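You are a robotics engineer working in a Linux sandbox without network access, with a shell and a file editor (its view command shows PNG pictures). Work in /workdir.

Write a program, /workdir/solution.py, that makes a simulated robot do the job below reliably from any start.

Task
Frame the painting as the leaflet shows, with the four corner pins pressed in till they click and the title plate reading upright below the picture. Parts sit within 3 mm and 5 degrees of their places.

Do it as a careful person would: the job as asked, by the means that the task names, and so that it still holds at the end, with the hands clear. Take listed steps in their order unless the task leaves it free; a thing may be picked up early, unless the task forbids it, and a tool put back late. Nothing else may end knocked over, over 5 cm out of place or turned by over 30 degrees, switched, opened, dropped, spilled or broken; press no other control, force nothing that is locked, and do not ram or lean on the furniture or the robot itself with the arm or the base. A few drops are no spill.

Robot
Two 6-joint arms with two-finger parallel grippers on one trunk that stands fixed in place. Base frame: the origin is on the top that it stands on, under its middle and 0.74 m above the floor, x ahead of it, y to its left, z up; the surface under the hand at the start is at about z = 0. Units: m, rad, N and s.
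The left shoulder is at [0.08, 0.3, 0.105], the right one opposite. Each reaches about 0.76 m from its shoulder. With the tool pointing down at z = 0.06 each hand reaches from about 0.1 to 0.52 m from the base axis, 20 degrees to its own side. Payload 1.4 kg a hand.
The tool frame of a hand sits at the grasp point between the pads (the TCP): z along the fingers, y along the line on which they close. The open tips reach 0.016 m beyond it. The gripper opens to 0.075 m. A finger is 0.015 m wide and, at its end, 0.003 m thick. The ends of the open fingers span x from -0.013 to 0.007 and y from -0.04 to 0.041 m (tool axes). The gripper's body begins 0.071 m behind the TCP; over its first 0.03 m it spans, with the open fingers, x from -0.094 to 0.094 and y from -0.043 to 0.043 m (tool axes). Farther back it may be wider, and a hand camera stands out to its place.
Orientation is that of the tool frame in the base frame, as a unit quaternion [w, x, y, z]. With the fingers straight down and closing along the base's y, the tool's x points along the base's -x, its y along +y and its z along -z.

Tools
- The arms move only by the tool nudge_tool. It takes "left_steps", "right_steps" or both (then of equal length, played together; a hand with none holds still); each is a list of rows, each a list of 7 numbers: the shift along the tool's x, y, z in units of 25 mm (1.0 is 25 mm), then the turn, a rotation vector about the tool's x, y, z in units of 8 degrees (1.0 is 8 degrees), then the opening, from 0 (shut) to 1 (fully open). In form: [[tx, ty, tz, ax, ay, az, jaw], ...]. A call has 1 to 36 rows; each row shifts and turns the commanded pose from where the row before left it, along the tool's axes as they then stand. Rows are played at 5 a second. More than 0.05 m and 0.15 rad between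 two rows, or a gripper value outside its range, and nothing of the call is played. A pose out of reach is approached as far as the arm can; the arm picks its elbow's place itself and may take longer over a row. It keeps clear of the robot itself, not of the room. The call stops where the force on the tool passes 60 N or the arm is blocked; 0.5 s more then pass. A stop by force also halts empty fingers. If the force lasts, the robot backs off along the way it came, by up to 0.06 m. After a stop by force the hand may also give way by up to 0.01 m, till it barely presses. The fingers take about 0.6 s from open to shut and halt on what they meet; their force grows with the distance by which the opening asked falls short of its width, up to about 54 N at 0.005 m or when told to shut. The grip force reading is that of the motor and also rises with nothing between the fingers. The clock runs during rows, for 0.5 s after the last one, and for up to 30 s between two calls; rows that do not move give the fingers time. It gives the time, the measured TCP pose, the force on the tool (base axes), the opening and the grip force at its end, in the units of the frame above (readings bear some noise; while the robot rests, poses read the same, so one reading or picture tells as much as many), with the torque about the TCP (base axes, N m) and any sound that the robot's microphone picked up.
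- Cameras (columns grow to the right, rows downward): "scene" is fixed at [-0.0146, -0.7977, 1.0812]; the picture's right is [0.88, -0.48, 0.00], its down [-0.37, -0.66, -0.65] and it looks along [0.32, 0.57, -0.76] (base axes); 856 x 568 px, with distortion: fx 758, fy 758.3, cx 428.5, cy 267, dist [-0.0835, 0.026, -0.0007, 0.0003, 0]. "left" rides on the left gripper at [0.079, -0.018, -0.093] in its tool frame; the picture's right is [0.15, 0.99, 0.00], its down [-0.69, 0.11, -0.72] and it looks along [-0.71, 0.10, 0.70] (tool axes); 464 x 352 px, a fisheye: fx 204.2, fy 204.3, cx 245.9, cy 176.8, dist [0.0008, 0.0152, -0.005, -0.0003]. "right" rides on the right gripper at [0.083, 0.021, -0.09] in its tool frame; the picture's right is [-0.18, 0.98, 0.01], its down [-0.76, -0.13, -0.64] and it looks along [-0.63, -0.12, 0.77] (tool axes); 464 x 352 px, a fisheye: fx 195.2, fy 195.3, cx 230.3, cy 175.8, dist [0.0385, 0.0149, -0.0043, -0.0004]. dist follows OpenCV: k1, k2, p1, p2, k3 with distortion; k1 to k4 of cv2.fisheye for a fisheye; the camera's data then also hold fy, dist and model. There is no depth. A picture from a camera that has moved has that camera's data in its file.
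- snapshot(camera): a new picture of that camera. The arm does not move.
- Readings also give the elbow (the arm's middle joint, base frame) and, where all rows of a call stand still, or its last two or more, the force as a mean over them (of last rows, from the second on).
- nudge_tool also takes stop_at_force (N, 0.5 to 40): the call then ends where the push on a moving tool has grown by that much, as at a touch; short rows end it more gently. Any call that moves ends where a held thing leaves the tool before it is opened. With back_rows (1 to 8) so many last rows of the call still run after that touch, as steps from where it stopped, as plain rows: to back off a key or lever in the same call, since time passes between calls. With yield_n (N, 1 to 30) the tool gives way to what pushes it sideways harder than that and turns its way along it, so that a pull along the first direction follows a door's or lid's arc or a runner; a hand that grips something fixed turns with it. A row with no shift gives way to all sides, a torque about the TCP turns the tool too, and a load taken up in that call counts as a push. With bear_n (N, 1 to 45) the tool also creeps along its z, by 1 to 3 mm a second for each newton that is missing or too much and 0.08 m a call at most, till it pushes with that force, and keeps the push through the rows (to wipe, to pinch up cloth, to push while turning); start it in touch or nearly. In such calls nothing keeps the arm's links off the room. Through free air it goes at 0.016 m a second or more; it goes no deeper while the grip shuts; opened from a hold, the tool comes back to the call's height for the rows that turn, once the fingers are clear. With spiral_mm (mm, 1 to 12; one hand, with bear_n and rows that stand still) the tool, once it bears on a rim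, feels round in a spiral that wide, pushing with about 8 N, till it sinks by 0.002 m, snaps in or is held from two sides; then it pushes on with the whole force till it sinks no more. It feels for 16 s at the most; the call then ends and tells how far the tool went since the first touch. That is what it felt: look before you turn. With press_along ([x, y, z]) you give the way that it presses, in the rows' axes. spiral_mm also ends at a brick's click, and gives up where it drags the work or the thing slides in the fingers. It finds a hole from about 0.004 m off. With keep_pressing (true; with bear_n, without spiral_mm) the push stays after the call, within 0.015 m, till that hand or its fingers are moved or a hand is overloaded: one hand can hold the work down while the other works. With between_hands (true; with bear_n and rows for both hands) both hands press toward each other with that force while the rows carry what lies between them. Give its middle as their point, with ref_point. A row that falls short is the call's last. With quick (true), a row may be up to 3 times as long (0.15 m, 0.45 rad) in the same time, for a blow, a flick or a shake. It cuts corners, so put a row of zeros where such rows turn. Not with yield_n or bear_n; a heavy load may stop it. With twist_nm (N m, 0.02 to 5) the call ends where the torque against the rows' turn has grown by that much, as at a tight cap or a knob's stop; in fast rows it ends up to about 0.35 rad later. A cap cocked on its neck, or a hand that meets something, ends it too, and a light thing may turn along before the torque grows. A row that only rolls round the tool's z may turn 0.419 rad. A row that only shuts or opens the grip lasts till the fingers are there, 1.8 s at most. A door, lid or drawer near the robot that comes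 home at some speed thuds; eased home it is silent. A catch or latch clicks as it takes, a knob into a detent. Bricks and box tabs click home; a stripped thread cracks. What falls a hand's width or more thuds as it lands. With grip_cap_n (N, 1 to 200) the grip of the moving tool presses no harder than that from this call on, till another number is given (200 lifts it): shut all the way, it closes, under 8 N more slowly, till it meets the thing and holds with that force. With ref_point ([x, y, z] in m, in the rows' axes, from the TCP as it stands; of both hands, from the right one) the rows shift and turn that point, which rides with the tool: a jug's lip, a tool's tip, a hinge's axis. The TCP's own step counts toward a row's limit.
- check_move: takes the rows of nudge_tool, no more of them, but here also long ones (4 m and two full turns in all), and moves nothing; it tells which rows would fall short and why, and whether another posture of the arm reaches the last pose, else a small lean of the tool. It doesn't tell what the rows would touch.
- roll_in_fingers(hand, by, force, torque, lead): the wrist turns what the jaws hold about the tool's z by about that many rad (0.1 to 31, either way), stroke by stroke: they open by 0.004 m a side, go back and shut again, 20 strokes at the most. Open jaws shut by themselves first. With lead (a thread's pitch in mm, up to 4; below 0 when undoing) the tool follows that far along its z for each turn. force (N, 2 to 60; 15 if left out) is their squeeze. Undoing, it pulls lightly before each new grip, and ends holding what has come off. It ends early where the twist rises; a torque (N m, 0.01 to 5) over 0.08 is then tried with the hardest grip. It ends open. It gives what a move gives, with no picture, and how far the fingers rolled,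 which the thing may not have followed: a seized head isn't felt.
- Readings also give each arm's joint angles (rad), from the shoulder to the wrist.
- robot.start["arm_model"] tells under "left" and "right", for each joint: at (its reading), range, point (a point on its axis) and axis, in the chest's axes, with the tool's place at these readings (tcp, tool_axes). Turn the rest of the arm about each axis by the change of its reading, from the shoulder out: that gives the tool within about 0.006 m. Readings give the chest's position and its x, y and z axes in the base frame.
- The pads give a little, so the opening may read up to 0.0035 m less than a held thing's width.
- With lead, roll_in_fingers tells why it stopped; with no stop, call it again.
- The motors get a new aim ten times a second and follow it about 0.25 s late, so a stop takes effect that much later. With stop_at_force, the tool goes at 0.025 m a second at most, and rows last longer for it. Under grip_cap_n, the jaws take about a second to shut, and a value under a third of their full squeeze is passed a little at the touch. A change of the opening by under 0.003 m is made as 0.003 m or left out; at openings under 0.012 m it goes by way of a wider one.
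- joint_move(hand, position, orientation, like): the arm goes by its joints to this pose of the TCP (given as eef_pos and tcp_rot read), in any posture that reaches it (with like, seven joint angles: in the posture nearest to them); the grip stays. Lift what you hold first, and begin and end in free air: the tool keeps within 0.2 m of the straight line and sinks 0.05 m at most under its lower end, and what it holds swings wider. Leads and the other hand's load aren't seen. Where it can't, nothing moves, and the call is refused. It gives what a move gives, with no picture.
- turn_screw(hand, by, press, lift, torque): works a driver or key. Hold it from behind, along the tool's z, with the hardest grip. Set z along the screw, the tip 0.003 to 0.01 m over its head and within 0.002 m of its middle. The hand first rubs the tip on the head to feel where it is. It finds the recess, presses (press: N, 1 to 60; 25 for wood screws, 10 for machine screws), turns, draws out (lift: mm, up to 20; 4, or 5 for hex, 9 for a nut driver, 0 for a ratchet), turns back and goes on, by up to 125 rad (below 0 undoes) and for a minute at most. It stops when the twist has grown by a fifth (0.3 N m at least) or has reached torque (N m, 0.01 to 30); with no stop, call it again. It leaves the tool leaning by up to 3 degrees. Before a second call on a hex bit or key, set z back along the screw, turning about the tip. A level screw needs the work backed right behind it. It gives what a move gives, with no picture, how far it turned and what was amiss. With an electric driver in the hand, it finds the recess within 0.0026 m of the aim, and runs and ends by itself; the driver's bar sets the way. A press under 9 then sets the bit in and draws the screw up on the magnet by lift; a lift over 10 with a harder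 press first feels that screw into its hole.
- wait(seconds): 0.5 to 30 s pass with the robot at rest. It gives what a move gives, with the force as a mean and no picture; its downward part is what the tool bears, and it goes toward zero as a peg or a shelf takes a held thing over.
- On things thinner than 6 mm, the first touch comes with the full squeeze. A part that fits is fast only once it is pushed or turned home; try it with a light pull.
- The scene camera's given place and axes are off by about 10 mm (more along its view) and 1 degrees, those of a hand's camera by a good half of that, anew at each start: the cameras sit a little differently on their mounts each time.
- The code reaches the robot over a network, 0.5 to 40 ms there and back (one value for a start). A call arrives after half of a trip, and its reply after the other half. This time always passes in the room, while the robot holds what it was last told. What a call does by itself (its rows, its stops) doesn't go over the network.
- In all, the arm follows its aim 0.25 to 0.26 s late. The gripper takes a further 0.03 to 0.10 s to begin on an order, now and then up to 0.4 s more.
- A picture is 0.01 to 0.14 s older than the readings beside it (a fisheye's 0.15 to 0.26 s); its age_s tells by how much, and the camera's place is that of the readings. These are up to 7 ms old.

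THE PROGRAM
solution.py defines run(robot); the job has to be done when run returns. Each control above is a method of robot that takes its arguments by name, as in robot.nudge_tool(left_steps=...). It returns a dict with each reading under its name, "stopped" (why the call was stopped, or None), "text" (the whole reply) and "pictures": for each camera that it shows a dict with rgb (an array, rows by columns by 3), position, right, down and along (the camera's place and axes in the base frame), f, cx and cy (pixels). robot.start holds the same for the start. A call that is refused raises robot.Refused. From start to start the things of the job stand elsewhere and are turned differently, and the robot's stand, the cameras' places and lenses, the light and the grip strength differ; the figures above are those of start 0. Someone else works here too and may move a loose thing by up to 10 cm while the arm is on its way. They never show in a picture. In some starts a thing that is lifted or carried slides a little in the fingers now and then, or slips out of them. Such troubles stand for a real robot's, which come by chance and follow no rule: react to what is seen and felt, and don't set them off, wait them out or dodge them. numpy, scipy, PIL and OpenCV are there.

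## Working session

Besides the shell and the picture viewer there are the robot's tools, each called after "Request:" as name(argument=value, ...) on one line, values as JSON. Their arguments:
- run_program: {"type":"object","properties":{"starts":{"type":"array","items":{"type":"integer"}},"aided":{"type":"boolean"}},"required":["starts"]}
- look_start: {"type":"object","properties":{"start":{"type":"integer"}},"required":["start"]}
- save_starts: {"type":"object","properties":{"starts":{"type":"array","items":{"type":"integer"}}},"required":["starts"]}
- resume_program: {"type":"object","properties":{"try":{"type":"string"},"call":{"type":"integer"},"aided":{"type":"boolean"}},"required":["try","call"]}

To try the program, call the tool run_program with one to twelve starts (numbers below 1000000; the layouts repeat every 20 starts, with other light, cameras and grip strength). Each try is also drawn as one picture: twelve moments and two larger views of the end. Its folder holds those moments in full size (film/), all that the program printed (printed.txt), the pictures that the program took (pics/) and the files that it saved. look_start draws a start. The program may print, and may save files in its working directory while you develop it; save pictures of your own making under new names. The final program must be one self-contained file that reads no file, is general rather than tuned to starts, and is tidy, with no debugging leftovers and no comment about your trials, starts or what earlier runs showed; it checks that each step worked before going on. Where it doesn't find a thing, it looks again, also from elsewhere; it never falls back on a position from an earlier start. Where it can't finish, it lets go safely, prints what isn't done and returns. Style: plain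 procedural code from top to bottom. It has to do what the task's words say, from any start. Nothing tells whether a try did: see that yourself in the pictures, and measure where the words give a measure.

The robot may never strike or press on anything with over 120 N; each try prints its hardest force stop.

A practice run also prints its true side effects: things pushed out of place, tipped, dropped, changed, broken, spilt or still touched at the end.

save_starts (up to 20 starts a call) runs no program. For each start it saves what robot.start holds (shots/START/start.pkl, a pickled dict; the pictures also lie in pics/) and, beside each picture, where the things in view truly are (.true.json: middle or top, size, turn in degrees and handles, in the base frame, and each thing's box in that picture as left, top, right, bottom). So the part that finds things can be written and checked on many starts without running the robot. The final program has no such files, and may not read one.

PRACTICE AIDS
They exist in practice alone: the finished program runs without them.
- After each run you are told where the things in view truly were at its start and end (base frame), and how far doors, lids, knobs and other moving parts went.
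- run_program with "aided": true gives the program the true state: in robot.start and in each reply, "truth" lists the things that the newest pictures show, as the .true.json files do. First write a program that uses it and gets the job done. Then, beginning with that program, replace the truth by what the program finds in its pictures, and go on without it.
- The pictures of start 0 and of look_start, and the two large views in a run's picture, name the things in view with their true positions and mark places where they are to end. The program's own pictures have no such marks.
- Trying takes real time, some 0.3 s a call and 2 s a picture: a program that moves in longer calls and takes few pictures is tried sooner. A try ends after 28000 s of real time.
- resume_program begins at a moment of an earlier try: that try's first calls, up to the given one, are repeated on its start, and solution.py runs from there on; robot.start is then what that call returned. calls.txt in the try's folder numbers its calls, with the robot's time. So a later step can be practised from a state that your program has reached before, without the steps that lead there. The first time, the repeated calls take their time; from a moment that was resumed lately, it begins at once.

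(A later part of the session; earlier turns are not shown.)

```bash
cd /workdir && cat src/70_grasps* src/72_handling*
```

```text
# ---------------------------------------------------------------- choosing how to hold a part

HOVER = 0.035


def holds_for(job, part):
    """All ways to hold a part: the arm, the hand's pose in the part's frame, the width between the pads and a cost."""
    if part.kind in job.holds:
        return job.holds[part.kind]
    if part.is_rail:
        places = np.r_[np.arange(-0.075, 0.08, 0.025), -part.span - 0.02, part.span + 0.02]
        pinches = [(frame((x, 0, 0)) @ turn(x=roll), width, 8 * abs(x) + 3 * (abs(x) > 0.1) + roll) for x in places
                   for roll, width in ((0, 2 * RAIL_HALF), (np.pi / 2, RAIL_HEIGHT))]
    elif part.kind == "pin":
        end_to_end = frame(part.boxes.mean((0, 1)) * 2 - part.middle) @ turn(x=np.pi / 2)
        pinches = [(frame(), 2 * HEAD[0][0], 0.0), (frame(UP * 0.6 * SHAFT[-1][1] - part.middle), 2 * SHAFT[0][0], 3.0)]
        pinches += [(end_to_end @ frame((x, 0, 0)), HEAD[-1][1] - SHAFT[-1][1], 3.0 + 300 * abs(x)) for x in (0, -0.003, 0.003)]
    else:
        body = frame(UP * PLATE[2] / 2 - part.middle)
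        pinches = [(body, 2 * PLATE[1], 0.0), (body @ turn(z=np.pi / 2), 2 * PLATE[0], 1.0), (body @ turn(x=np.pi / 2), PLATE[2], 1.0)]
    holds, body = job.holds.setdefault(part.kind, []), [block(frame(), *box * job.scale) for box in part.boxes[:1]]
    for arm, (pinch, width, cost), lean, flip, depth in product(job.arms, pinches, range(0, 360, 9), (0, np.pi), (0.004, 0.002, 0.0)):
        hand = frame(part.middle) @ pinch
        hand = frame(hand[:3, 3] * job.scale, hand[:3, :3]) @ turn(y=lean * DEG) @ turn(z=flip) @ DOWN @ frame(UP * depth)
        room = gap(moved(hand, hand_shape(arm, 0)[-15:]), [block(frame(), part.points.min(0), part.points.max(0))])
        if room > 0.02 and gap(moved(hand, hand_balls(width * job.scale)), body) > -0.001:
            holds.append(SimpleNamespace(arm=arm, hand=hand, width=width * job.scale, cost=cost + 100 * (0.004 - depth) + 0.02 / room))
    return holds


def finger_room(arm, hand, opening, things):
    """The hand's room from obstacles, allowing for more doubt farther from the fingertips."""
    shape = hand_shape(arm, min(opening, FULL_OPENING))
    return gap(moved(hand, np.c_[shape[:, :3], shape[:, 3] - 0.04 * shape[:, 2]]), things)


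def strain(job, hold, pose, things, worst=np.inf):
    """How awkward it is to use a hold on a part at this pose; infinite where it cannot be done or exceeds the worst."""
    arm, hand = hold.arm, pose @ hold.hand
    cost = hold.cost + 3 * (1 + hand[2, 2])
    if hand[2, 2] > -0.5 or abs(hand[2, 1]) > 0.6 or cost > worst:
        return np.inf
    joints, above = joints_for(arm, hand), joints_for(arm, raised(hand, HOVER))
    ease = min(slack(arm, joints), slack(arm, above))
    cost += 0.1 / max(ease, 0.01) + 5 * max(0, 0.9 - joints[2])
    if ease < 0.07 or cost > worst:
        return np.inf
    room = min(finger_room(arm, hand, hold.width + 0.008, things), finger_room(arm, hand, hold.width, things))
    if room < 0.001 or any(elbow_room(job, arm, each, hold.width + 0.008, alone=True) < 0.004 for each in (joints, above)):
        return np.inf
    shape = hand_shape(arm, min(hold.width + 0.025, FULL_OPENING))
    room_behind = gap(moved(hand, shape[shape[:, 2] < -0.045]), things)
    return cost + 0.003 / room + 300 * max(0.0, 0.016 - room_behind) + 3 * abs(hand[2, 1])


def alike(part, pose):
    """The poses in which a part looks the same as in this one."""
    return [pose @ turn(z=angle) for angle in np.arange(0, 2 * np.pi, 2 * np.pi / dict(pin=24, plate=1).get(part.kind, 2))]


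def rolled(part, pose):
    """The poses that a lying part may have once the fingers have shut on it: they square a rail, and a pin is round."""
    if part.kind == "pin" and abs(pose[2, 2]) > 0.8:
        return alike(part, pose)
    if part.kind == "pin":
        return [pose @ turn(z=math.atan2(pose[2, 1], pose[2, 0]) + angle * DEG) for angle in (0, -15, 15, -30, 30)]
    if part.is_rail:
        return [pose @ frame(part.middle) @ turn(x=-wrapped(math.atan2(pose[2, 1], pose[2, 2]), np.pi / 2)) @ frame(-part.middle)]
    return [pose]


def easiest(job, holds, poses, things, worst=np.inf):
    """For each hold that can be used at one of the poses: its least strain, the hold and that pose."""
    options = []
    for hold in holds:
        best = worst, None
        for pose in poses:
            cost = strain(job, hold, pose, things, best[0])
            if cost < best[0]:
                best = cost, pose
        options += [(best[0], hold, best[1])] * (best[1] is not None)
    return sorted(options, key=lambda option: option[0])


def things_near(job, part, pose):
    return [thing for thing in clutter(job, part) + floors(job) if distance_to(thing, pose[:3, 3]) < 0.25]


def ways_to_set(job, part, holds, goals, things, worst=np.inf):
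    """The holds that suit one of the goals; a rail that is set down at a slant must also be in reach once it is level."""
    options = easiest(job, holds, goals, things, worst)
    if part.is_rail:
        options = [(max(cost, strain(job, hold, rolled(part, goal)[0], [])), hold, goal) for cost, hold, goal in options]
    return [option for option in options if option[0] < worst]


def best_move(job, part, takes, goals):
    """The cheapest of the ways to take a part that also lets it be set down at one of the goals, or None."""
    move, things = None, things_near(job, part, goals[0])
    for cost, hold, start in takes:
        for more, _, goal in ways_to_set(job, part, [hold], goals, things, move.cost - cost if move else np.inf):
            move = SimpleNamespace(cost=cost + more, hold=hold, start=start, goal=goal)
    return move


def misgivings(job, part, pose, hold, things):
    """What speaks against a hold that is in reach: it is like one that failed, or things hide the part from the last look."""
    hand = pose @ hold.hand
    eye, points = (raised(hand, HOVER) @ hold.arm.mount)[:3, 3], put(pose, part.points[::6] * job.scale)
    unseen = 0.0 if part.is_rail else hidden_by(things, eye, points + 0.001 * UP).mean()
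    same_pinch = sum((failed[:3, 1] @ hand[:3, 1]) ** 4 for failed in part.missed)
    same_hold = sum(norm(rotvec(inv(failed) @ hand)) < 0.4 for failed in part.missed)
    return 25 * unseen ** 2 + 0.7 * same_pinch + same_hold ** 2


def ways_to_take(job, part, pose, holds):
    """The holds by which a lying part can be taken, tipping it a little if need be, the best first."""
    poses, things = rolled(part, pose), things_near(job, part, pose)
    ways = easiest(job, holds, poses, things)
    if part.kind != "pin" and not (ways and ways[0][0] < 7):
        ways = easiest(job, holds, [raised(poses[0] @ frame(part.middle) @ turn(x=angle * DEG) @ frame(-part.middle), 0.00015 * abs(angle))
                                    for angle in (0, -12, 12, -24, 24)], things)
    return sorted([(cost + misgivings(job, part, start, hold, things), hold, start) for cost, hold, start in ways], key=lambda way: way[0])


def resting_places(job, part):
    """Poses, drawn at random, in which the part could lie on the board or the table well clear of everything."""
    balls, things = part_balls(job, part), clutter(job, part) + furniture(job) + [block(job.painting, *np.outer((-1, 1), np.r_[MOUNT + 0.01, 0.05]))]
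    for x, y, yaw in job.dice.uniform([-0.4, -0.3, -np.pi], [0.5, 0.14, np.pi], (4000, 3)):
        level = flat(x, y, 0, yaw)
        ends = put(level, grid((np.abs(balls[:, :3]).max(), 0), 0.005)[0])
        if within(ends, BOARD * job.scale - 0.02).mean() > 0.8 or not within(ends, BOARD * job.scale + 0.025).any():
            pose = lying(job, part, job.board @ level, job.dice.choice([-np.pi / 2, 0, np.pi / 2]) * (part.kind == "plate"))
            if gap(moved(pose, balls), things) > 0.025 and put(job.board, ends)[:, 0].min() > 0.14:
                yield pose


def detour(job, part, takes, at_goal):
    """A move that lays the part down where it can be taken better, or None. at_goal lists the holds that suit its seat.

    A pin is safest on the table with its head toward the board, whose edge stops it should it creep; one that did goes on the board.
    """
    best = None
    for pose, _ in zip(resting_places(job, part), range(120)):
        onward, things = 25 + 5 * abs(pose[2, 2] - 1), things_near(job, part, pose)
        for cost, hold, _ in at_goal:
            onward = min([onward] + [cost + more for more, _, _ in easiest(job, [hold], rolled(part, pose), things, onward - cost)])
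        if part.kind == "pin":
            here, ahead = within(put(inv(job.board) @ pose, [0 * UP, 0.15 * UP]), BOARD * job.scale)
            onward += (6 * (not here) if part.restless else 2 * here) + 1.5 * (not ahead)
        move = best_move(job, part, takes, rolled(part, pose)) if best is None or onward < best.cost else None
        if move and (best is None or 0.6 * move.cost + onward < best.cost):
            best, best.cost = move, 0.6 * move.cost + onward
    return best


def handiness(job, part, goals):
    """A rough cost of getting the part to one of the goals, which are given in the painting's frame."""
    takes = ways_to_take(job, part, part.pose, holds_for(job, part))
    move = best_move(job, part, takes, [job.painting @ goal for goal in goals])
    return min(move.cost if move else 99, 7 + takes[0][0] if takes else 99)


def next_move(job, part, goals, detours):
    """The move that best brings the part on toward one of the goals, or None, and whether it ends there."""
    holds = holds_for(job, part)
    takes = ways_to_take(job, part, part.pose, holds)
    direct = best_move(job, part, takes, goals)
    if not takes or direct and direct.cost < 6 + 3 * detours:
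        return direct, True
    other_way = detour(job, part, takes, ways_to_set(job, part, holds, goals, things_near(job, part, goals[0])))
    if direct and (other_way is None or direct.cost < other_way.cost + 2 + 3 * detours):
        return direct, True
    return other_way, False


# ---------------------------------------------------------------- taking and carrying

def hover(job, arm, hand, jaw=None):
    """Go to just above a pose of the hand, with the other arm out of the way, and take a picture."""
    park(job, other(job, arm))
    travel(job, arm, joints_for(arm, raised(hand, HOVER)), jaw)
    return look(job, arm.name)


def lower(job, arm, hand, tolerance=0.0012):
    """Come down from above to a pose, correcting on the way, and ease off a touch. Returns by how much that held the hand up."""
    free = arm.force[2]
    for height in (0.02, 0.008):
        if arm.force[2] < free + 8:
            glide(job, arm, raised(hand, height), 0.006)
    steer(job, arm, np.zeros(3), hand[:3, 3], tolerance, 5)
    held_up = max(0.0, (hand_now(arm) - hand)[2, 3]) * (arm.force[2] > free + 6)
    for _ in range(5):
        if arm.force[2] > max(free, 0) + 6:
            shift(job, arm, UP * 0.00015 * arm.force[2])
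    return held_up


def rise(job, arm, back=(0, 0, 0), height=HOVER):
    """Draw back from a touch, then go straight up."""
    start = frame(back) @ hand_now(arm)
    play(job, arm, [joints_for(arm, start)] * 2 + line(arm, start, raised(start, height + 0.005), 0.006))


def widest_opening(job, part, hold, hand, most=0.026):
    """How far the fingers can open round a part without touching anything else."""
    things = clutter(job, part) + furniture(job)
    for opening in hold.width + np.arange(most, 0.008, -0.003):
        room = min(finger_room(hold.arm, raised(hand, up), opening, things) for up in (0, 0.01, 0.02))
        if room > 0.003 and finger_room(hold.arm, hand, opening, floors(job)) > 0:
            return opening
    return hold.width + 0.008


def take(job, part, move):
    """Pick a part up, after a last look at it from just above. Tells whether it is in the hand."""
    hold, arm = move.hold, move.hold.arm
    planned = move.start @ hold.hand
    pinch = inv(part.pose) @ planned
    if not find_again(job, part, hover(job, arm, planned, FULL_OPENING)):
        part.missed.append(planned)
        return False
    off = inv(planned) @ part.pose @ pinch
    say("take", part.name, arm.name, "score", round(part.score, 2), mm(off), "cost", round(move.cost, 1), planned[:3, 2].round(2))  #DEBUG
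    if norm(off[:3, 3]) > (0.07 if part.creep.any() else 0.009) or norm(rotvec(off)) > 0.2:
        return False
    set_jaw(job, arm, widest_opening(job, part, hold, part.pose @ pinch))
    advance(part, job.time + 10)
    hand = part.pose @ pinch
    if part.creep.any() and strain(job, hold, hand @ inv(hold.hand), things_near(job, part, hand)) == np.inf:
        return False
    deeper = 0.0015 * (len(part.missed) % 3)
    held_up = max(0.0, lower(job, arm, raised(hand, -deeper)) - deeper)
    blocked = held_up > 0.007
    if part.creep.any():
        pause(job, arm, part.time - job.time - 0.5)
    say("  down", mm(inv(hand_now(arm)) @ hand), round(arm.force[2]), round(held_up * 1000, 1), end="")  #DEBUG
    if not blocked:
        set_jaw(job, arm, 0.0)
    off = inv(hand_now(arm)) @ raised(hand, 0.6 * held_up)
    say("  opening", arm.opening, round(hold.width, 4), mm(off))  #DEBUG
    if blocked or not -0.004 < arm.opening - hold.width < 0.0015:
        part.missed.append(hand)
        set_jaw(job, arm, arm.opening if blocked else max(arm.opening, hold.width) + 0.008)
        rise(job, arm)
        return False
    arm.held, part.hold, part.seat, part.missed, part.creep = part, hold, None, [], np.zeros(3)
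    part.grip = frame(off[:3, 3] * [1, 0, 1], rot(rotvec(off) * [0, 1, 0])) @ inv(hold.hand)
    rise(job, arm)
    return True


def check_grip(job, arm, view):
    """Make sure that the part is still held, and see whether it has slid in the fingers."""
    still_held(arm)
    part, hand = arm.held, view.pose @ inv(arm.mount)
    if part.is_rail:
        pivot, leeway = hand @ frame(axes=part.grip[:3, :3]), (6, 1, 2, 0.2, 2, 0.7)
    else:
        pivot, leeway = hand, (3, 0.7, 1.5, 0.5, 3, 1)
    pose, score = locate(job, part, [view], hand @ part.grip, pivot, leeway, 10)
    if score < 0.55 and not part.is_rail:
        farther = locate(job, part, [view], hand @ part.grip, pivot, (8, 0.7, 4, 0.5, 15, 1), 25)
        pose, score = farther if farther[1] > score + 0.15 else (pose, score)
    slip = inv(hand) @ pose @ inv(part.grip)
    say("  in hand", round(score, 2), mm(slip), arm.opening)  #DEBUG
    keep("hand", job, part, view)  #DEBUG
    if score > 0.35:
        trust = 1.0 if norm(slip[:3, 3]) > 0.004 or norm(rotvec(slip)) > 2.5 * DEG else 0.55
        part.grip = frame(trust * slip[:3, 3], rot(trust * rotvec(slip))) @ part.grip


def bring(job, arm, goal):
    """Carry the held part to just above a pose given in the painting's frame."""
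    for _ in range(3):
        planned = job.painting @ goal @ inv(arm.held.grip)
        view = hover(job, arm, planned)
        follow_painting(job, view)
        check_grip(job, arm, view)
        if norm((job.painting @ goal @ inv(arm.held.grip) - planned)[:3, 3]) < 0.012:
            return view
    raise Trouble("the painting or the part in the hand keeps moving")


def let_go(job, arm, extra=0.01):
    part = arm.held
    part.pose, part.grip, arm.held = hand_now(arm) @ part.grip, None, None
    set_jaw(job, arm, arm.opening + extra)


def lay_down(job, arm, pose):
    """Lay the held part down at a free place."""
    check_grip(job, arm, hover(job, arm, pose @ inv(arm.held.grip)))
    lower(job, arm, raised(pose, 0.001) @ inv(arm.held.grip), 0.002)
    let_go(job, arm)
    rise(job, arm)


def empty_hands(job):
    """Lay down whatever is held."""
    for arm in job.arms:
        part = arm.held
        if part is not None:
            rise(job, arm, height=0.02)
            hold = SimpleNamespace(arm=arm, hand=inv(part.grip), width=part.hold.width, cost=0.0)
            move = detour(job, part, [(0.0, hold, None), (1.0, part.hold, None)], [])
            if move is None:
                raise Trouble(f"there is no place to lay the {part.name} down")
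            lay_down(job, arm, move.goal)


def slide(job, arm, way, target):
    """Move the hand in a direction till it is level with a point, or till something holds it back by a few newtons."""
    long_strokes = (target - hand_now(arm)[:3, 3]) @ way / 0.014
    for stroke in range(6 + int(long_strokes)):
        short = (target - hand_now(arm)[:3, 3]) @ way
        if short > 0.0005 and arm.force[2] < 12:
            shift(job, arm, way * (min(short, 0.014) if stroke < long_strokes else min(0.7 * short + 0.0005, 0.0025)), 0.0015)


def poke_pose(job, spot, way):
    """The arm whose shut fingertips best push on a spot in a level direction, with its poses before and at the touch."""
    best, things = (np.inf, None, None, None), [thing for thing in clutter(job) + floors(job) if distance_to(thing, spot) < 0.2]
    for arm, yaw, lean, side in product(job.arms, range(0, 360, 15), range(-40, 41, 10), range(-30, 31, 15)):
        hand = flat(*spot, math.atan2(way[1], way[0]) + yaw * DEG) @ turn(y=lean * DEG) @ turn(x=side * DEG) @ DOWN
        balls = moved(hand, hand_balls(0))
        ahead, height = (balls[:, :3] - spot) @ way + balls[:, 3], balls[:, 2] - spot[2]
        tip, flank = ahead[height < 0.006].max(), ahead[height < 0.016].max()
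        hold = SimpleNamespace(arm=arm, hand=frame(-way * (flank + 0.008)) @ hand, width=0.0, cost=400 * (flank - tip))
        cost = strain(job, hold, frame(), things, best[0])
        if cost < best[0]:
            best = cost, arm, hold.hand, frame(-way * (tip + flank) / 2) @ hand
    return best[1:]


def poke(job, spot, way, distance):
    """Push lightly on a spot with the shut fingertips; spot and direction are in the painting's frame. Tells whether a hand could."""
    arm, start, touch = poke_pose(job, put(job.painting, spot), job.painting[:3, :3] @ way)
    if arm is None:
        return False
    start, end = inv(job.painting) @ start, put(inv(job.painting), touch[:3, 3]) + np.multiply(way, distance)
    follow_painting(job, hover(job, arm, job.painting @ start, 0.0))
    held_up = lower(job, arm, job.painting @ start)
    free = held_up < 0.004
    if free:
        shift(job, arm, UP * 0.002 * (held_up > 0))
        slide(job, arm, job.painting[:3, :3] @ way, put(job.painting, end))
    say("  poke", arm.name, start[:3, 2].round(2), start[:3, 0].round(2), ((put(inv(job.painting), hand_now(arm)[:3, 3]) - end) * 1000).round(1), arm.force)  #DEBUG
    rise(job, arm, job.painting[:3, :3] @ way * -0.006 * free)
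    return free


def draw(job, part, way, distance):
    """Move a laid rail sideways with the inside of one finger. The direction is in the painting's frame."""
    holds = [hold for hold in holds_for(job, part) if abs(hold.hand[0, 3]) < 0.08]
    for _, hold, start in ways_to_take(job, part, job.painting @ raised(part.seat, 0.003), holds)[:1]:
        hand = inv(job.painting) @ frame((part.pose - start)[:3, 3] * [1, 1, 0]) @ start @ hold.hand
        follow_painting(job, hover(job, hold.arm, job.painting @ hand, hold.width + 0.014))
        hand, way = job.painting @ hand, job.painting[:3, :3] @ way
        free = lower(job, hold.arm, hand) < 0.003
        if free:
            slide(job, hold.arm, way, hand[:3, 3] + way * (0.007 + distance))
        say("  draw", part.name, hold.arm.name, round(distance, 4), ((hand_now(hold.arm) - hand)[:3, 3] @ job.painting[:3, :3] * 1000).round(1))  #DEBUG
        rise(job, hold.arm, -0.006 * way * free)


def jostle(job, part):
    """Push a part that the fingers cannot get round toward more open ground and into easier reach."""
    balls, things = moved(part.pose, part_balls(job, part)), clutter(job, part) + furniture(job)
    part.missed = []

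    def cost(stroke):
        after = moved(frame(0.025 * stroke[1]), balls)
        reach = min(norm(after[:, :2].mean(0) - arm.base[:2]) for arm in job.arms)
        return job.dice.uniform(0, 0.005) + max(reach, 0.42) - min(gap(after, things), 0.025)

    strokes = [(ball, rot(UP * angle * DEG)[:, 0]) for ball in balls[::1 + len(balls) // 6] for angle in range(0, 360, 30)]
    for ball, way in sorted(strokes, key=cost):
        spot = np.r_[ball[:2], put(part.pose, part.middle)[2] - 0.003] - way * ball[3]
        track = np.c_[np.linspace(spot - 0.012 * way, spot + 0.022 * way, 9), np.full(9, 0.004)]
        if gap(track, things) > 0.002 and poke(job, put(inv(job.painting), spot), way @ job.painting[:3, :3], 0.025):
            return
    raise Trouble(f"the {part.name} lies where no hand can get at it")


def handiest(job, parts, goals_for):
    """The part that is easiest to bring to one of its goals. Where those found nearby are awkward, the others are looked for afar."""
    for rounds in (1, 4):
        find_all(job, parts, rounds)
        known = [part for part in parts if part.pose is not None]
        costs = [handiness(job, part, goals_for(part)) + part.tries for part in known]
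        if min(costs, default=99) < 20:
            break
    return known[np.argmin(costs)]


def fetch(job, parts, goals_for):
    """Get one of the parts into a hand, held so that it can be put at one of its goals. Returns the arm and that goal.

    goals_for(part) lists the goals in the painting's frame. Where need be, the part is laid down and taken anew.
    """
    part, detours = None, 0
    for attempt in range(10):
        if attempt % 3 == 0 or part.pose is None:
            part = handiest(job, parts, goals_for)
        part.tries += 1
        if not inspect(job, part):
            continue
        move, last = next_move(job, part, [job.painting @ goal for goal in goals_for(part)], detours)
        say("plan", part.name, put(inv(job.board), part.pose[:3, 3]).round(3), move and (round(move.cost, 1), last))  #DEBUG
        if move is None or len(part.missed) > 3:
            jostle(job, part)
        elif take(job, part, move):
            if last:
                return move.hold.arm, inv(job.painting) @ move.goal
            lay_down(job, move.hold.arm, move.goal)
            detours += 1
    raise Trouble(f"the {parts[0].name} could not be picked up")
```

```bash
cd /workdir && cat src/00_head* src/84_pins* src/58_parts*
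```

```text
"""Frame the painting: long rails, short rails, four corner pins, then the title plate."""
import math
from functools import lru_cache
from itertools import product
from types import SimpleNamespace

import cv2
import numpy as np
from scipy.spatial.distance import cdist
from scipy.spatial.transform import Rotation

DEG = np.pi / 180
UP = np.array([0.0, 0.0, 1.0])
DOWN = np.diag([-1.0, 1.0, -1.0, 1.0])
FULL_OPENING = 0.075


# The kit's sizes at scale 1 (m); the scale is measured. Heights count from the top of the painting's mount.
KIT = [("long rail", "long", 2), ("short rail", "short", 2), ("title plate", "plate", 1), ("corner pin", "pin", 4)]
CANVAS = np.array([0.119, 0.089])
CANVAS_TOP = 0.0038
MOUNT = np.array([0.142, 0.112])
CORNER = np.array([0.132, 0.102])
BOARD = np.array([0.438, 0.164])
BOARD_TOP, TABLE_TOP = -0.009, -0.013
HOLE_RADIUS = 0.0035
SIGNS = [(-1, -1), (1, -1), (1, 1), (-1, 1)]
RAIL_HALF, RAIL_HEIGHT, NOTCH_HALF, OVERHANG, INLAY = 0.012, 0.018, 0.0125, 0.028, 0.0086
HEAD = [(0.0081, 0.0), (0.0081, 0.0098), (0.0063, 0.0129)]
SHAFT = [(0.0026, 0.0), (0.0026, -0.0212), (0.0015, -0.0224)]
PLATE, TITLE = np.array([0.035, 0.008, 0.008]), "FAR TREES"
PEG, PEG_PLACE, PEG_HOLE = [(0.0022, 0.0), (0.0022, -0.008), (0.0015, -0.009)], 0.024, 0.0027
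FIXTURES = [((-0.142, -0.112, -0.02), (0.142, 0.112, 0.0)), ((-0.119, -0.089, -0.02), (0.119, 0.089, CANVAS_TOP)),
            ((-0.424, -0.012, -0.02), (-0.35, 0.012, 0.005)), ((0.3585, -0.115, -0.02), (0.3875, 0.115, 0.02))]
HOLDER_HOLES = np.array([(0.373, y, 0.0195) for y in (-0.09, -0.03, 0.03, 0.09)])
# A finger's sections: distance behind the tip, near and far edge along the hand's x, thickness.
FINGERTIP_AS_SEEN = [(0.001, 0.0062, -0.0047, 0.0026), (0.031, 0.007, -0.029, 0.0076)]
FINGER_SECTIONS = [(0.0, 0.005, -0.005, 0.003), (0.003, 0.007, -0.008, 0.003), (0.008, 0.007, -0.012, 0.005),
                   (0.014, 0.007, -0.017, 0.006), (0.022, 0.007, -0.023, 0.008), (0.034, 0.007, -0.033, 0.012),
                   (0.05, 0.007, -0.05, 0.019), (0.07, 0.007, -0.085, 0.025), (0.085, 0.007, -0.093, 0.025)]


# ---------------------------------------------------------------- pins and plate

def sockets(job, part, pose):
    """The holes that take the part's shaft or pegs when it sits at a pose, their radius, and how far those stand out."""
    places, radius, length = ([0], HOLE_RADIUS, -SHAFT[-1][1]) if part.kind == "pin" else ([-PEG_PLACE, PEG_PLACE], PEG_HOLE, -PEG[-1][1])
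    return put(pose, np.outer(places, (job.scale, 0, 0))), radius * job.scale, length * job.scale


def crosswise(eye, target, views):
    """How nearly an eye looks at a target from the side, for the view to which it stands most across."""
    ways = unit((np.array([eye] + [view.pose[:3, 3] for view in views]) - target) * [1, 1, 0.3])
    return np.abs(np.cross(ways[0], ways)[:, 2]).max()


def watch(job, arm, seat, views):
    """Place the other hand's camera to see the held part over its seat from a new side. Returns its view or None."""
    holes, _, length = sockets(job, arm.held, job.painting @ seat)
    points = [hole + UP * np.linspace(0, length * 0.6 + 0.008, 8)[:, None] for hole in holes]
    points = np.vstack([holes.mean(0)] + points + [put(job.painting, job.spots[:2 * len(holes)] * job.scale)])

    def liking(eye, target):
        return crosswise(eye, target, views) - 1.5 * abs(from_above(eye, target) - 0.5)

    return go_and_look(job, other(job, arm), points, 0.13, liking, 0.035, 2.2)


def tie_to_holes(job, arm, seat, view):
    """Correct a view's pose by the holes under the held part. Tells whether it shows any."""
    holes, radius, _ = sockets(job, arm.held, job.painting @ seat)
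    known = anchor(job, view)
    local = inv(hand_now(arm) @ arm.held.grip)
    holes = [hole for hole in holes if not hidden(put(local, view.pose[:3, 3]), put(local, rim(hole, radius)[:, :3]), arm.held.boxes[:1] * job.scale).any()]
    found = [find_hole([view], frame(hole), radius, (0.004, 0.004, 0.002)) + (hole,) for hole in holes]
    errors = [hole - place for place, seen, hole in found if seen]
    say("    view", view.arm.name, known, (np.array(errors) * 1000).round(1).tolist(), (put(inv(job.painting @ frame(seat[:3, 3])), view.pose[:3, 3]) * 100).round(), end="")  #DEBUG
    if errors:
        view.pose = frame(np.mean(errors, axis=0)) @ view.pose
    return bool(errors)


def sight(job, arm, seat):
    """Measure from two sides how the held part stands over the holes of its seat, and note that in its grip. Tells whether it was seen."""
    part, views, own = arm.held, [], look(job, arm.name)
    for attempt in range(4):
        view = watch(job, arm, seat, views) if attempt else own
        if view is not None and tie_to_holes(job, arm, seat, view):
            views.append(view)
            if crosswise(view.pose[:3, 3], hand_now(arm)[:3, 3], views) > 0.6:
                break
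    else:
        views += [own] * all(view is not own for view in views)
    guess = hand_now(arm) @ part.grip
    pivot = frame(guess[:3, 3], hand_now(arm)[:3, :3])
    pose, score = locate(job, part, views, guess, pivot, (2.5, 2, 2.5, 1, 5, 1.5), 10)
    say("  sight", round(score, 2), mm(inv(job.painting @ seat) @ pose), "change", mm(inv(pivot) @ pose @ inv(guess) @ pivot))  #DEBUG
    if score > 0.4:
        part.grip = inv(hand_now(arm)) @ pose
    keep("sight", job, part, views)  #DEBUG
    return score > 0.4


def askew(job, arm, seat):
    """How far the held part is turned from its seat, in units of what its holes put up with."""
    leeway = (3, 3, 360) if arm.held.kind == "pin" else (3, 1.5, 0.7)
    return norm(rotvec(inv(job.painting @ seat) @ hand_now(arm) @ arm.held.grip) / DEG / leeway)


def sink(job, arm, point, target, step, depth, force):
    """Lower a point of the hand onto a target, till a pin clicks or up to a depth below it or a force. Returns the depth reached.

    What holds the hand up would bend the soft wrist and drag the work aside, so each joint is braced against it.
    While the push is light, the hand also circles a little to slip off edges.
    """
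    start, lag, clicks = hand_now(arm), aimed(arm) - arm.joints, job.clicks
    lifts = np.array([put(hand_of(arm, arm.joints + turned) - start, point)[2] for turned in 1e-4 * np.eye(6)]) / 1e-4
    brace = lifts / STIFFNESS / (lifts @ (lifts / STIFFNESS))
    first = miss = target - put(start, point)
    way, held_up, growth, reached = first * [1, 1, 0], 0.0, 0.0, first[2]
    for _ in range(20):
        clicked = job.clicks > clicks
        way[2] -= step + min(0.15 * max(held_up, 0), 0.002)
        circle = [0.002 * rot(UP * angle * DEG)[:, 0] for angle in range(0, 361, 45) if growth > 0.6 * step and arm.force[2] < 12]
        braced = max(0.0, held_up + 0.5 * growth - 0.001)
        path = [joints_for(arm, frame(way + aside + braced * UP) @ start) + lag - braced * brace for aside in circle + [0]]
        cut = play(job, arm, [(aimed(arm) + path[0]) / 2] + path)["cut"]
        miss = target - put(hand_now(arm), point)
        growth = first[2] - miss[2] - way[2] - held_up
        held_up, reached = held_up + growth, max(reached, miss[2])
        way[:2] += 0.5 * miss[:2] * (arm.force[2] < 12)
        say("o" * bool(circle), (miss @ job.painting[:3, :3] * -1000).round(1), round(arm.force[2]), end="", sep="")  #DEBUG
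        if cut or clicked or reached > depth or arm.force[2] > force or norm(miss[:2]) > 0.004 + 0.0002 * arm.force[2]:
            break
    for again in range(3):
        if not again or arm.force[2] > 7:
            play(job, arm, np.linspace(aimed(arm), arm.joints + lag, 5)[1:])
    return reached


def dip(job, arm, seat):
    """Ease the held part's shaft or pegs down into their holes till they meet something. Returns how deep they got."""
    _, _, length = sockets(job, arm.held, seat)
    tip, hole = put(arm.held.grip, -UP * length), put(job.painting, seat[:3, 3])
    for step in range(14):
        miss = hole - put(hand_now(arm), tip)
        if miss[2] > -0.003 and norm(miss[:2]) < 0.0004 + 0.00004 * step:
            break
        shift(job, arm, np.r_[0.7 * miss[:2], np.clip(0.6 * (miss[2] + 0.002), -0.002, 0.002)], 0.003)
    say("  dip", step, (miss @ job.painting[:3, :3] * -1000).round(1), round(askew(job, arm, seat), 1), round(arm.force[2]), end=" ->")  #DEBUG
    depth = sink(job, arm, tip, hole, 0.002, min(length + 0.002, 0.012), arm.force[2] + (13 if arm.held.kind == "pin" else 7))
    truth(job, "", (arm.held.kind,))  #DEBUG
    return depth


def insert(job, arm, seat):
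    """Bring the held part's shaft or pegs into their holes with no force, and let go. seat is in the painting's frame."""
    part = arm.held
    _, _, length = sockets(job, part, seat)
    bring(job, arm, raised(seat, length - 0.012))
    poised = job.painting @ raised(seat, length + 0.009)
    lower(job, arm, poised @ inv(part.grip), 0.002)
    for attempt in range(10):
        still_held(arm)
        if not (sight(job, arm, seat) or sight(job, arm, seat)):
            raise Trouble(f"the {part.name} has shifted in the fingers")
        far_off = askew(job, arm, seat) > 2.5
        for _ in range(2):
            if askew(job, arm, seat) > 1:
                glide(job, arm, poised @ inv(part.grip), 0.004)
        if far_off and attempt % 2 == 0:
            continue
        depth = dip(job, arm, seat)
        if depth > 0.006:
            part.seat, part.squared = seat, hand_now(arm)[:3, 1] @ job.painting[:3, :3]
            let_go(job, arm)
            rise(job, arm)
            truth(job, "", (part.kind,))  #DEBUG
            return
        shift(job, arm, UP * (0.01 + depth), 0.004)
        steer(job, arm, part.grip[:3, 3], poised[:3, 3], 0.003, 3)
    raise Trouble(f"the {part.name} does not go into its hole")


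def press(job, part, width, force):
    """Press a part down in its seat till it clicks or up to a force.

    With a width it is gripped, across the way that it was last gripped, and set straight; else shut fingertips push on its top.
    """
    def spot():
        return frame(put(part.pose, UP * (0.0045 - 0.002 * (len(part.missed) % 3) if width else part.points[:, 2].max() + 0.003)), job.painting[:3, :3])

    hands = [turn(z=yaw * DEG) @ turn(y=lean * DEG) @ DOWN @ frame((width / 10 or 0.0035 * np.tanh(lean / 8), 0, 0))
             for yaw, lean in product(range(0, 360, 15), range(-35, 36, 5))]
    holds = [SimpleNamespace(arm=arm, hand=hand, width=width, cost=6 * norm(hand[:2, 2]) + 2 * abs(hand[:3, 1] @ part.squared))
             for arm, hand in product(job.arms, hands)]
    options = easiest(job, holds, [spot()], things_near(job, part, part.pose))
    if not options:
        raise Trouble(f"no hand can press on the {part.name}")
    arm, hand = options[0][1].arm, options[0][1].hand
    view = hover(job, arm, spot() @ hand, 0.05)
    follow_painting(job, view)
    pose, score = locate(job, part, [view], part.pose, job.painting @ raised(part.seat, -0.004), (0.4, 0.4, 3, 8, 8, 0.5), 14)
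    keep("press", job, part, view)  #DEBUG
    part.pose, part.squared = pose if score > 0.45 else part.pose, hand[:3, 1]
    hand = spot() @ hand
    set_jaw(job, arm, 2.2 * width)
    lower(job, arm, hand)
    set_jaw(job, arm, 0.0)
    say("  press", arm.name, round(score, 2), mm(inv(job.painting @ frame(part.seat[:3, 3])) @ pose), hand[:3, 2].round(2), arm.opening, end="")  #DEBUG
    if abs(arm.opening - width) < 0.004:
        aside = (job.painting @ part.seat - spot())[:3, 3] * [1, 1, 0]
        if width and norm(aside) > 0.002:
            shift(job, arm, aside, 0.0015)
        sink(job, arm, np.zeros(3), hand_now(arm)[:3, 3], 0.0035, 0.04, force)
    else:
        part.missed.append(hand)
    set_jaw(job, arm, 1.8 * width)
    rise(job, arm)
    truth(job, "", (part.kind,))  #DEBUG


def see_pin(job, part):
    """Look from two sides how a pin sits in its hole. Returns its pose in its seat's frame, or None where it is not there."""
    views = views_of_painting(job, sockets(job, part, raised(job.painting @ part.seat, 0.008))[0], 0.15)
    seat = job.painting @ part.seat
    fits = [locate(job, part, views, raised(seat, height), raised(seat, -0.004), (1.2, 1.2, 3, 5, 5, 1), 12) for height in (0, 0.006, 0.012, 0.018)]
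    part.pose, score = max(fits, key=lambda found: found[1])
    say("  seat", part.name, round(score, 2), mm(inv(seat) @ part.pose)); keep("seat", job, part, views)  #DEBUG
    return inv(seat) @ part.pose if score > 0.45 else None


def set_pin(job, sign):
    """Put a pin into a corner's hole and press it in till it clicks."""
    seat = frame(np.r_[sign * CORNER, RAIL_HEIGHT] * job.scale)
    pins = [part for part in job.parts if part.kind == "pin" and not part.done]
    if all(part.seat is None for part in pins):
        arm, goal = fetch(job, pins, lambda part: alike(part, raised(seat, 0.009)))
        job.clicks = 0
        insert(job, arm, raised(goal, -0.009))
    part = next(part for part in pins if part.seat is not None)
    part.pose, straight = job.painting @ raised(seat, 0.011), False
    for force in (35, 40, 47, 47, 47):
        if not job.clicks:
            press(job, part, 0.0 if straight else 2 * HEAD[0][0] * job.scale, force)
        off = frame() if job.clicks else see_pin(job, part)
        if off is None:
            part.pose = part.seat = None
            raise Trouble(f"a {part.name} is not in its hole")
        if job.clicks or straight and force > 40 and off[2, 3] < 0.0012:
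            part.pose, part.done = job.painting @ seat, True
            return
        straight = off[2, 3] < (0.002 if straight else 0.011) and norm(off[:2, 3]) < 0.0025
    raise Trouble(f"a {part.name} does not click in")


def set_plate(job):
    """Put the title plate upright into the bottom rail's holes and see that it sits flat."""
    seat = flat(0, -CORNER[1] * job.scale, RAIL_HEIGHT * job.scale, 0)
    part = next(part for part in job.parts if part.kind == "plate")
    if part.seat is None:
        arm, _ = fetch(job, [part], lambda part: [raised(seat, 0.001)])
        insert(job, arm, seat)
    for force in (12, 20, 35, 0):
        views = views_of_painting(job, sockets(job, part, raised(job.painting @ seat, 0.008))[0], 0.15)
        off = title_shift(job, job.painting @ seat, views)
        say("  plate", off); keep("seat", job, part, views)  #DEBUG
        if off is not None and norm(off[:2]) < 0.003:
            part.pose, part.done = job.painting @ seat @ frame(off), off[2] < 0.002
            if part.done:
                return
            if force:
                press(job, part, 0.0, force)
    part.seat = None
    raise Trouble(f"the {part.name} does not sit upright in its holes")


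# ---------------------------------------------------------------- the parts
# A rail's frame lies in the middle of its underside, a pin's under its head, the plate's under its block; z is up
# once the part is in place, and x runs along rails and plate.

def make_part(name, kind):
    part = SimpleNamespace(name=name, kind=kind, pose=None, grip=None, seat=None, done=False,
                           tries=0, missed=[], creep=np.zeros(3), time=0.0, restless=False)
    if kind == "pin":
        boxes = [((-0.0085, -0.0085, 0), (0.0085, 0.0085, HEAD[-1][1])), ((-0.003, -0.003, SHAFT[-1][1]), (0.003, 0.003, 0))]
        part.solids = [turned(HEAD), turned(SHAFT)]
    elif kind == "plate":
        boxes = [(PLATE * [-1, -1, 0], PLATE), ((-PEG_PLACE - 0.002, -0.002, PEG[-1][1]), (PEG_PLACE + 0.002, 0.002, -0.005))]
        part.solids = [np.array(list(product(*zip(*boxes[0]))))] + [turned(PEG) + (x, 0, 0) for x in (-PEG_PLACE, PEG_PLACE)]
    else:
        part.span = CORNER[int(kind == "short")]
        end, lap = part.span + OVERHANG, RAIL_HEIGHT / 2 * (kind == "short")
        stretches = [(-end, -part.span - NOTCH_HALF), (NOTCH_HALF - part.span, part.span - NOTCH_HALF), (part.span + NOTCH_HALF, end)]
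        boxes = [((a, -RAIL_HALF, 0), (b, RAIL_HALF, RAIL_HEIGHT)) for a, b in stretches]
        boxes.append(((-end, -RAIL_HALF, lap), (end, RAIL_HALF, lap + RAIL_HEIGHT / 2)))
    part.boxes, part.is_rail = np.array(boxes), kind not in ("pin", "plate")
    part.points = rail_edges(kind)[:, :3] if part.is_rail else np.vstack(part.solids)
    part.middle = (part.points.min(0) + part.points.max(0)) / 2 if kind != "pin" else UP * 0.004
    return part


def turned(profile):
    """Points of a round body given by radii and heights."""
    return np.vstack([rim(UP * height, radius, count=24)[:, :3] for radius, height in profile])


@lru_cache
def rail_edges(kind):
    """A rail's edges as an outline, with the normals of the two faces that meet at each point."""
    span, side = CORNER[int(kind == "short")], np.array([0, RAIL_HALF, 0])
    half = [(span + OVERHANG, 0), (span + OVERHANG, 1), (span + NOTCH_HALF, 1), (span + NOTCH_HALF, 0.5),
            (span - NOTCH_HALF, 0.5), (span - NOTCH_HALF, 1)]
    corners = half + [(-x, z) for x, z in half[::-1]]
    if kind == "short":
        corners = [(x, 1 - z) for x, z in corners[::-1]]
    corners = np.array([(x, 0, z * RAIL_HEIGHT) for x, z in corners])
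    normals = unit(np.cross(corners - np.roll(corners, -1, 0), side))
    pieces = []
    for a, b, normal, last in zip(corners, np.roll(corners, -1, 0), normals, np.roll(normals, 1, 0)):
        pieces += [(edge(a + k * side, b + k * side, UP, ANY_STEP, 0.008), normal, unit(k * side)) for k in (-1, 1)]
        pieces.append((edge(a - side, a + side, UP, ANY_STEP, 0.004), last, normal))
    for k in (-1, 1):
        inlay = edge((0.022 - span, k * INLAY, RAIL_HEIGHT), (span - 0.022, k * INLAY, RAIL_HEIGHT), unit(side), GOLD_LINE, 0.007)
        pieces += [(inlay, UP, UP), (rim((k * span, 0, RAIL_HEIGHT / (1 + (kind != "short"))), HOLE_RADIUS), UP, UP)]
    return np.vstack([np.c_[rows, np.tile(np.r_[a, b], (len(rows), 1))] for rows, a, b in pieces])


def hidden(eye, points, boxes):
    """Which points have one of the boxes between them and the eye."""
    way = eye - points + 1e-9
    a, b = (boxes[:, None, 0] + 3e-4 - points) / way, (boxes[:, None, 1] - 3e-4 - points) / way
    return (np.maximum(a, b).min(-1).clip(max=1) > np.minimum(a, b).max(-1).clip(min=0)).any(0)


def hidden_by(obstacles, eye, points):
    return np.any([hidden(put(into, eye), put(into, points), np.array([[-half, half]])) for into, half in obstacles], axis=0)


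def rail_outline(part, eye, by_colour):
    rows = rail_edges(part.kind).copy()
    first, second = (((eye - rows[:, :3]) * rows[:, k:k + 3]).sum(1) > 0 for k in (10, 13))
    rows[first & ~second, 6:9] = -rows[first & ~second, 13:16]
    rows[second & ~first, 6:9] = -rows[second & ~first, 10:13]
    crease = first & second & (rows[:, 9] == ANY_STEP)
    rows[crease, 6:9] = rows[crease, 10:13] - rows[crease, 13:16]
    if by_colour:
        rows[first != second, 9] = WARMER
    return rows[(first | second) & ~hidden(eye, rows[:, :3], part.boxes), :10]


def silhouette(solids, eye, kind):
    """The outer edge of a group of convex bodies."""
    ahead = unit(-eye)
    right = unit(np.cross(ahead, [0.31, 0.53, 0.79]))
    axes = np.c_[right, np.cross(ahead, right)]

    def flatten(points):
        return np.float32((points - eye) @ axes / ((points - eye) @ ahead)[:, None] * norm(eye) * 1000)

    hulls = [solid[cv2.convexHull(flatten(solid), returnPoints=False).ravel()] for solid in solids]
    rows = []
    for hull in hulls:
        steps = np.roll(hull, -1, 0) - hull
        starts = np.r_[0, np.cumsum(norm(steps @ axes))]
        marks = np.arange(0.0007, starts[-1], 0.0015)
        which = np.searchsorted(starts, marks) - 1
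        points = hull[which] + steps[which] * ((marks - starts[which]) / np.diff(starts)[which])[:, None]
        outer = [all(cv2.pointPolygonTest(flatten(o), point.tolist(), True) < -0.7 for o in hulls if o is not hull)
                 for point in flatten(points)]
        rows.append(np.c_[points, unit(steps[which]), unit(np.cross(steps[which], ahead)), np.full(len(points), kind)][outer])
    return np.vstack(rows)


def outline_of(job, part, local, by_colour, pose=None):
    """A part's outline for any eye, in a frame where the part has the local pose, less what rails and holder hide at a pose."""
    rails = [rail for rail in job.parts if rail.is_rail and rail is not part and rail.pose is not None and pose is not None]

    def outline_for(eye):
        eye = put(inv(local), eye) / job.scale
        if part.is_rail:
            rows = rail_outline(part, eye, by_colour)
        else:
            rows = silhouette(part.solids, eye, LESS_GOLD if by_colour else ANY_STEP)
        for rail in rails:
            there = put(inv(rail.pose) @ pose, np.vstack([eye, rows[:, :3]]) * job.scale) / job.scale
            rows = rows[~hidden(there[0], there[1:], rail.boxes)]
        if pose is not None and not part.is_rail:
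            rows = rows[~hidden_by(fixtures(job)[-1:], put(pose, eye * job.scale), put(pose, rows[:, :3] * job.scale))]
        return np.c_[put(local, rows[:, :3] * job.scale), rows[:, 3:6] @ local[:3, :3].T, rows[:, 6:9] @ local[:3, :3].T, rows[:, 9]]
    return outline_for


def length_axis(part, pose):
    return pose[:3, 2 if part.kind == "pin" else 0]


def level_frame(part, pose):
    """A level frame at the part, with x along its length."""
    along = length_axis(part, pose)
    return flat(*put(pose, part.middle), math.atan2(along[1], along[0]))


def locate(job, part, views, guess, pivot, leeway, rounds=5):
    """Find a part near a guess. leeway gives the doubt along and about the pivot's axes, in mm and degrees.

    A rail's pivot has its x along the rail. Returns the pose and a score from 0 (nothing like it) to 1.
    """
    leeway = np.multiply(leeway, [0.001] * 3 + [DEG] * 3)
    local = inv(pivot) @ guess
    rough, exact = (outline_of(job, part, local, by_colour, guess) for by_colour in (True, False))
    start, _ = search(job.dice, views, pivot, rough, leeway, rounds)
    along = shift_by_holes(job, part, views, start @ local) if part.is_rail else None
    if along is not None:
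        start, leeway[0] = frame(along) @ start, 0.0003
        pivot = pivot @ frame(((inv(pivot) @ start)[0, 3], 0, 0))
        start, _ = search(job.dice, views, start, rough, leeway / 2, 2)
    leeway = leeway if part.is_rail else leeway / 4
    start, _ = fit(views, start, rough, leeway, (2,), pivot)
    leeway[0] = max(leeway[0], 2 * leeway[2] * part.is_rail)
    start, _ = fit(views, start, exact, leeway, (1.5, 1.5), pivot)
    return start @ local, search(job.dice, views, start, rough, leeway * 1e-3, 1)[1]
```

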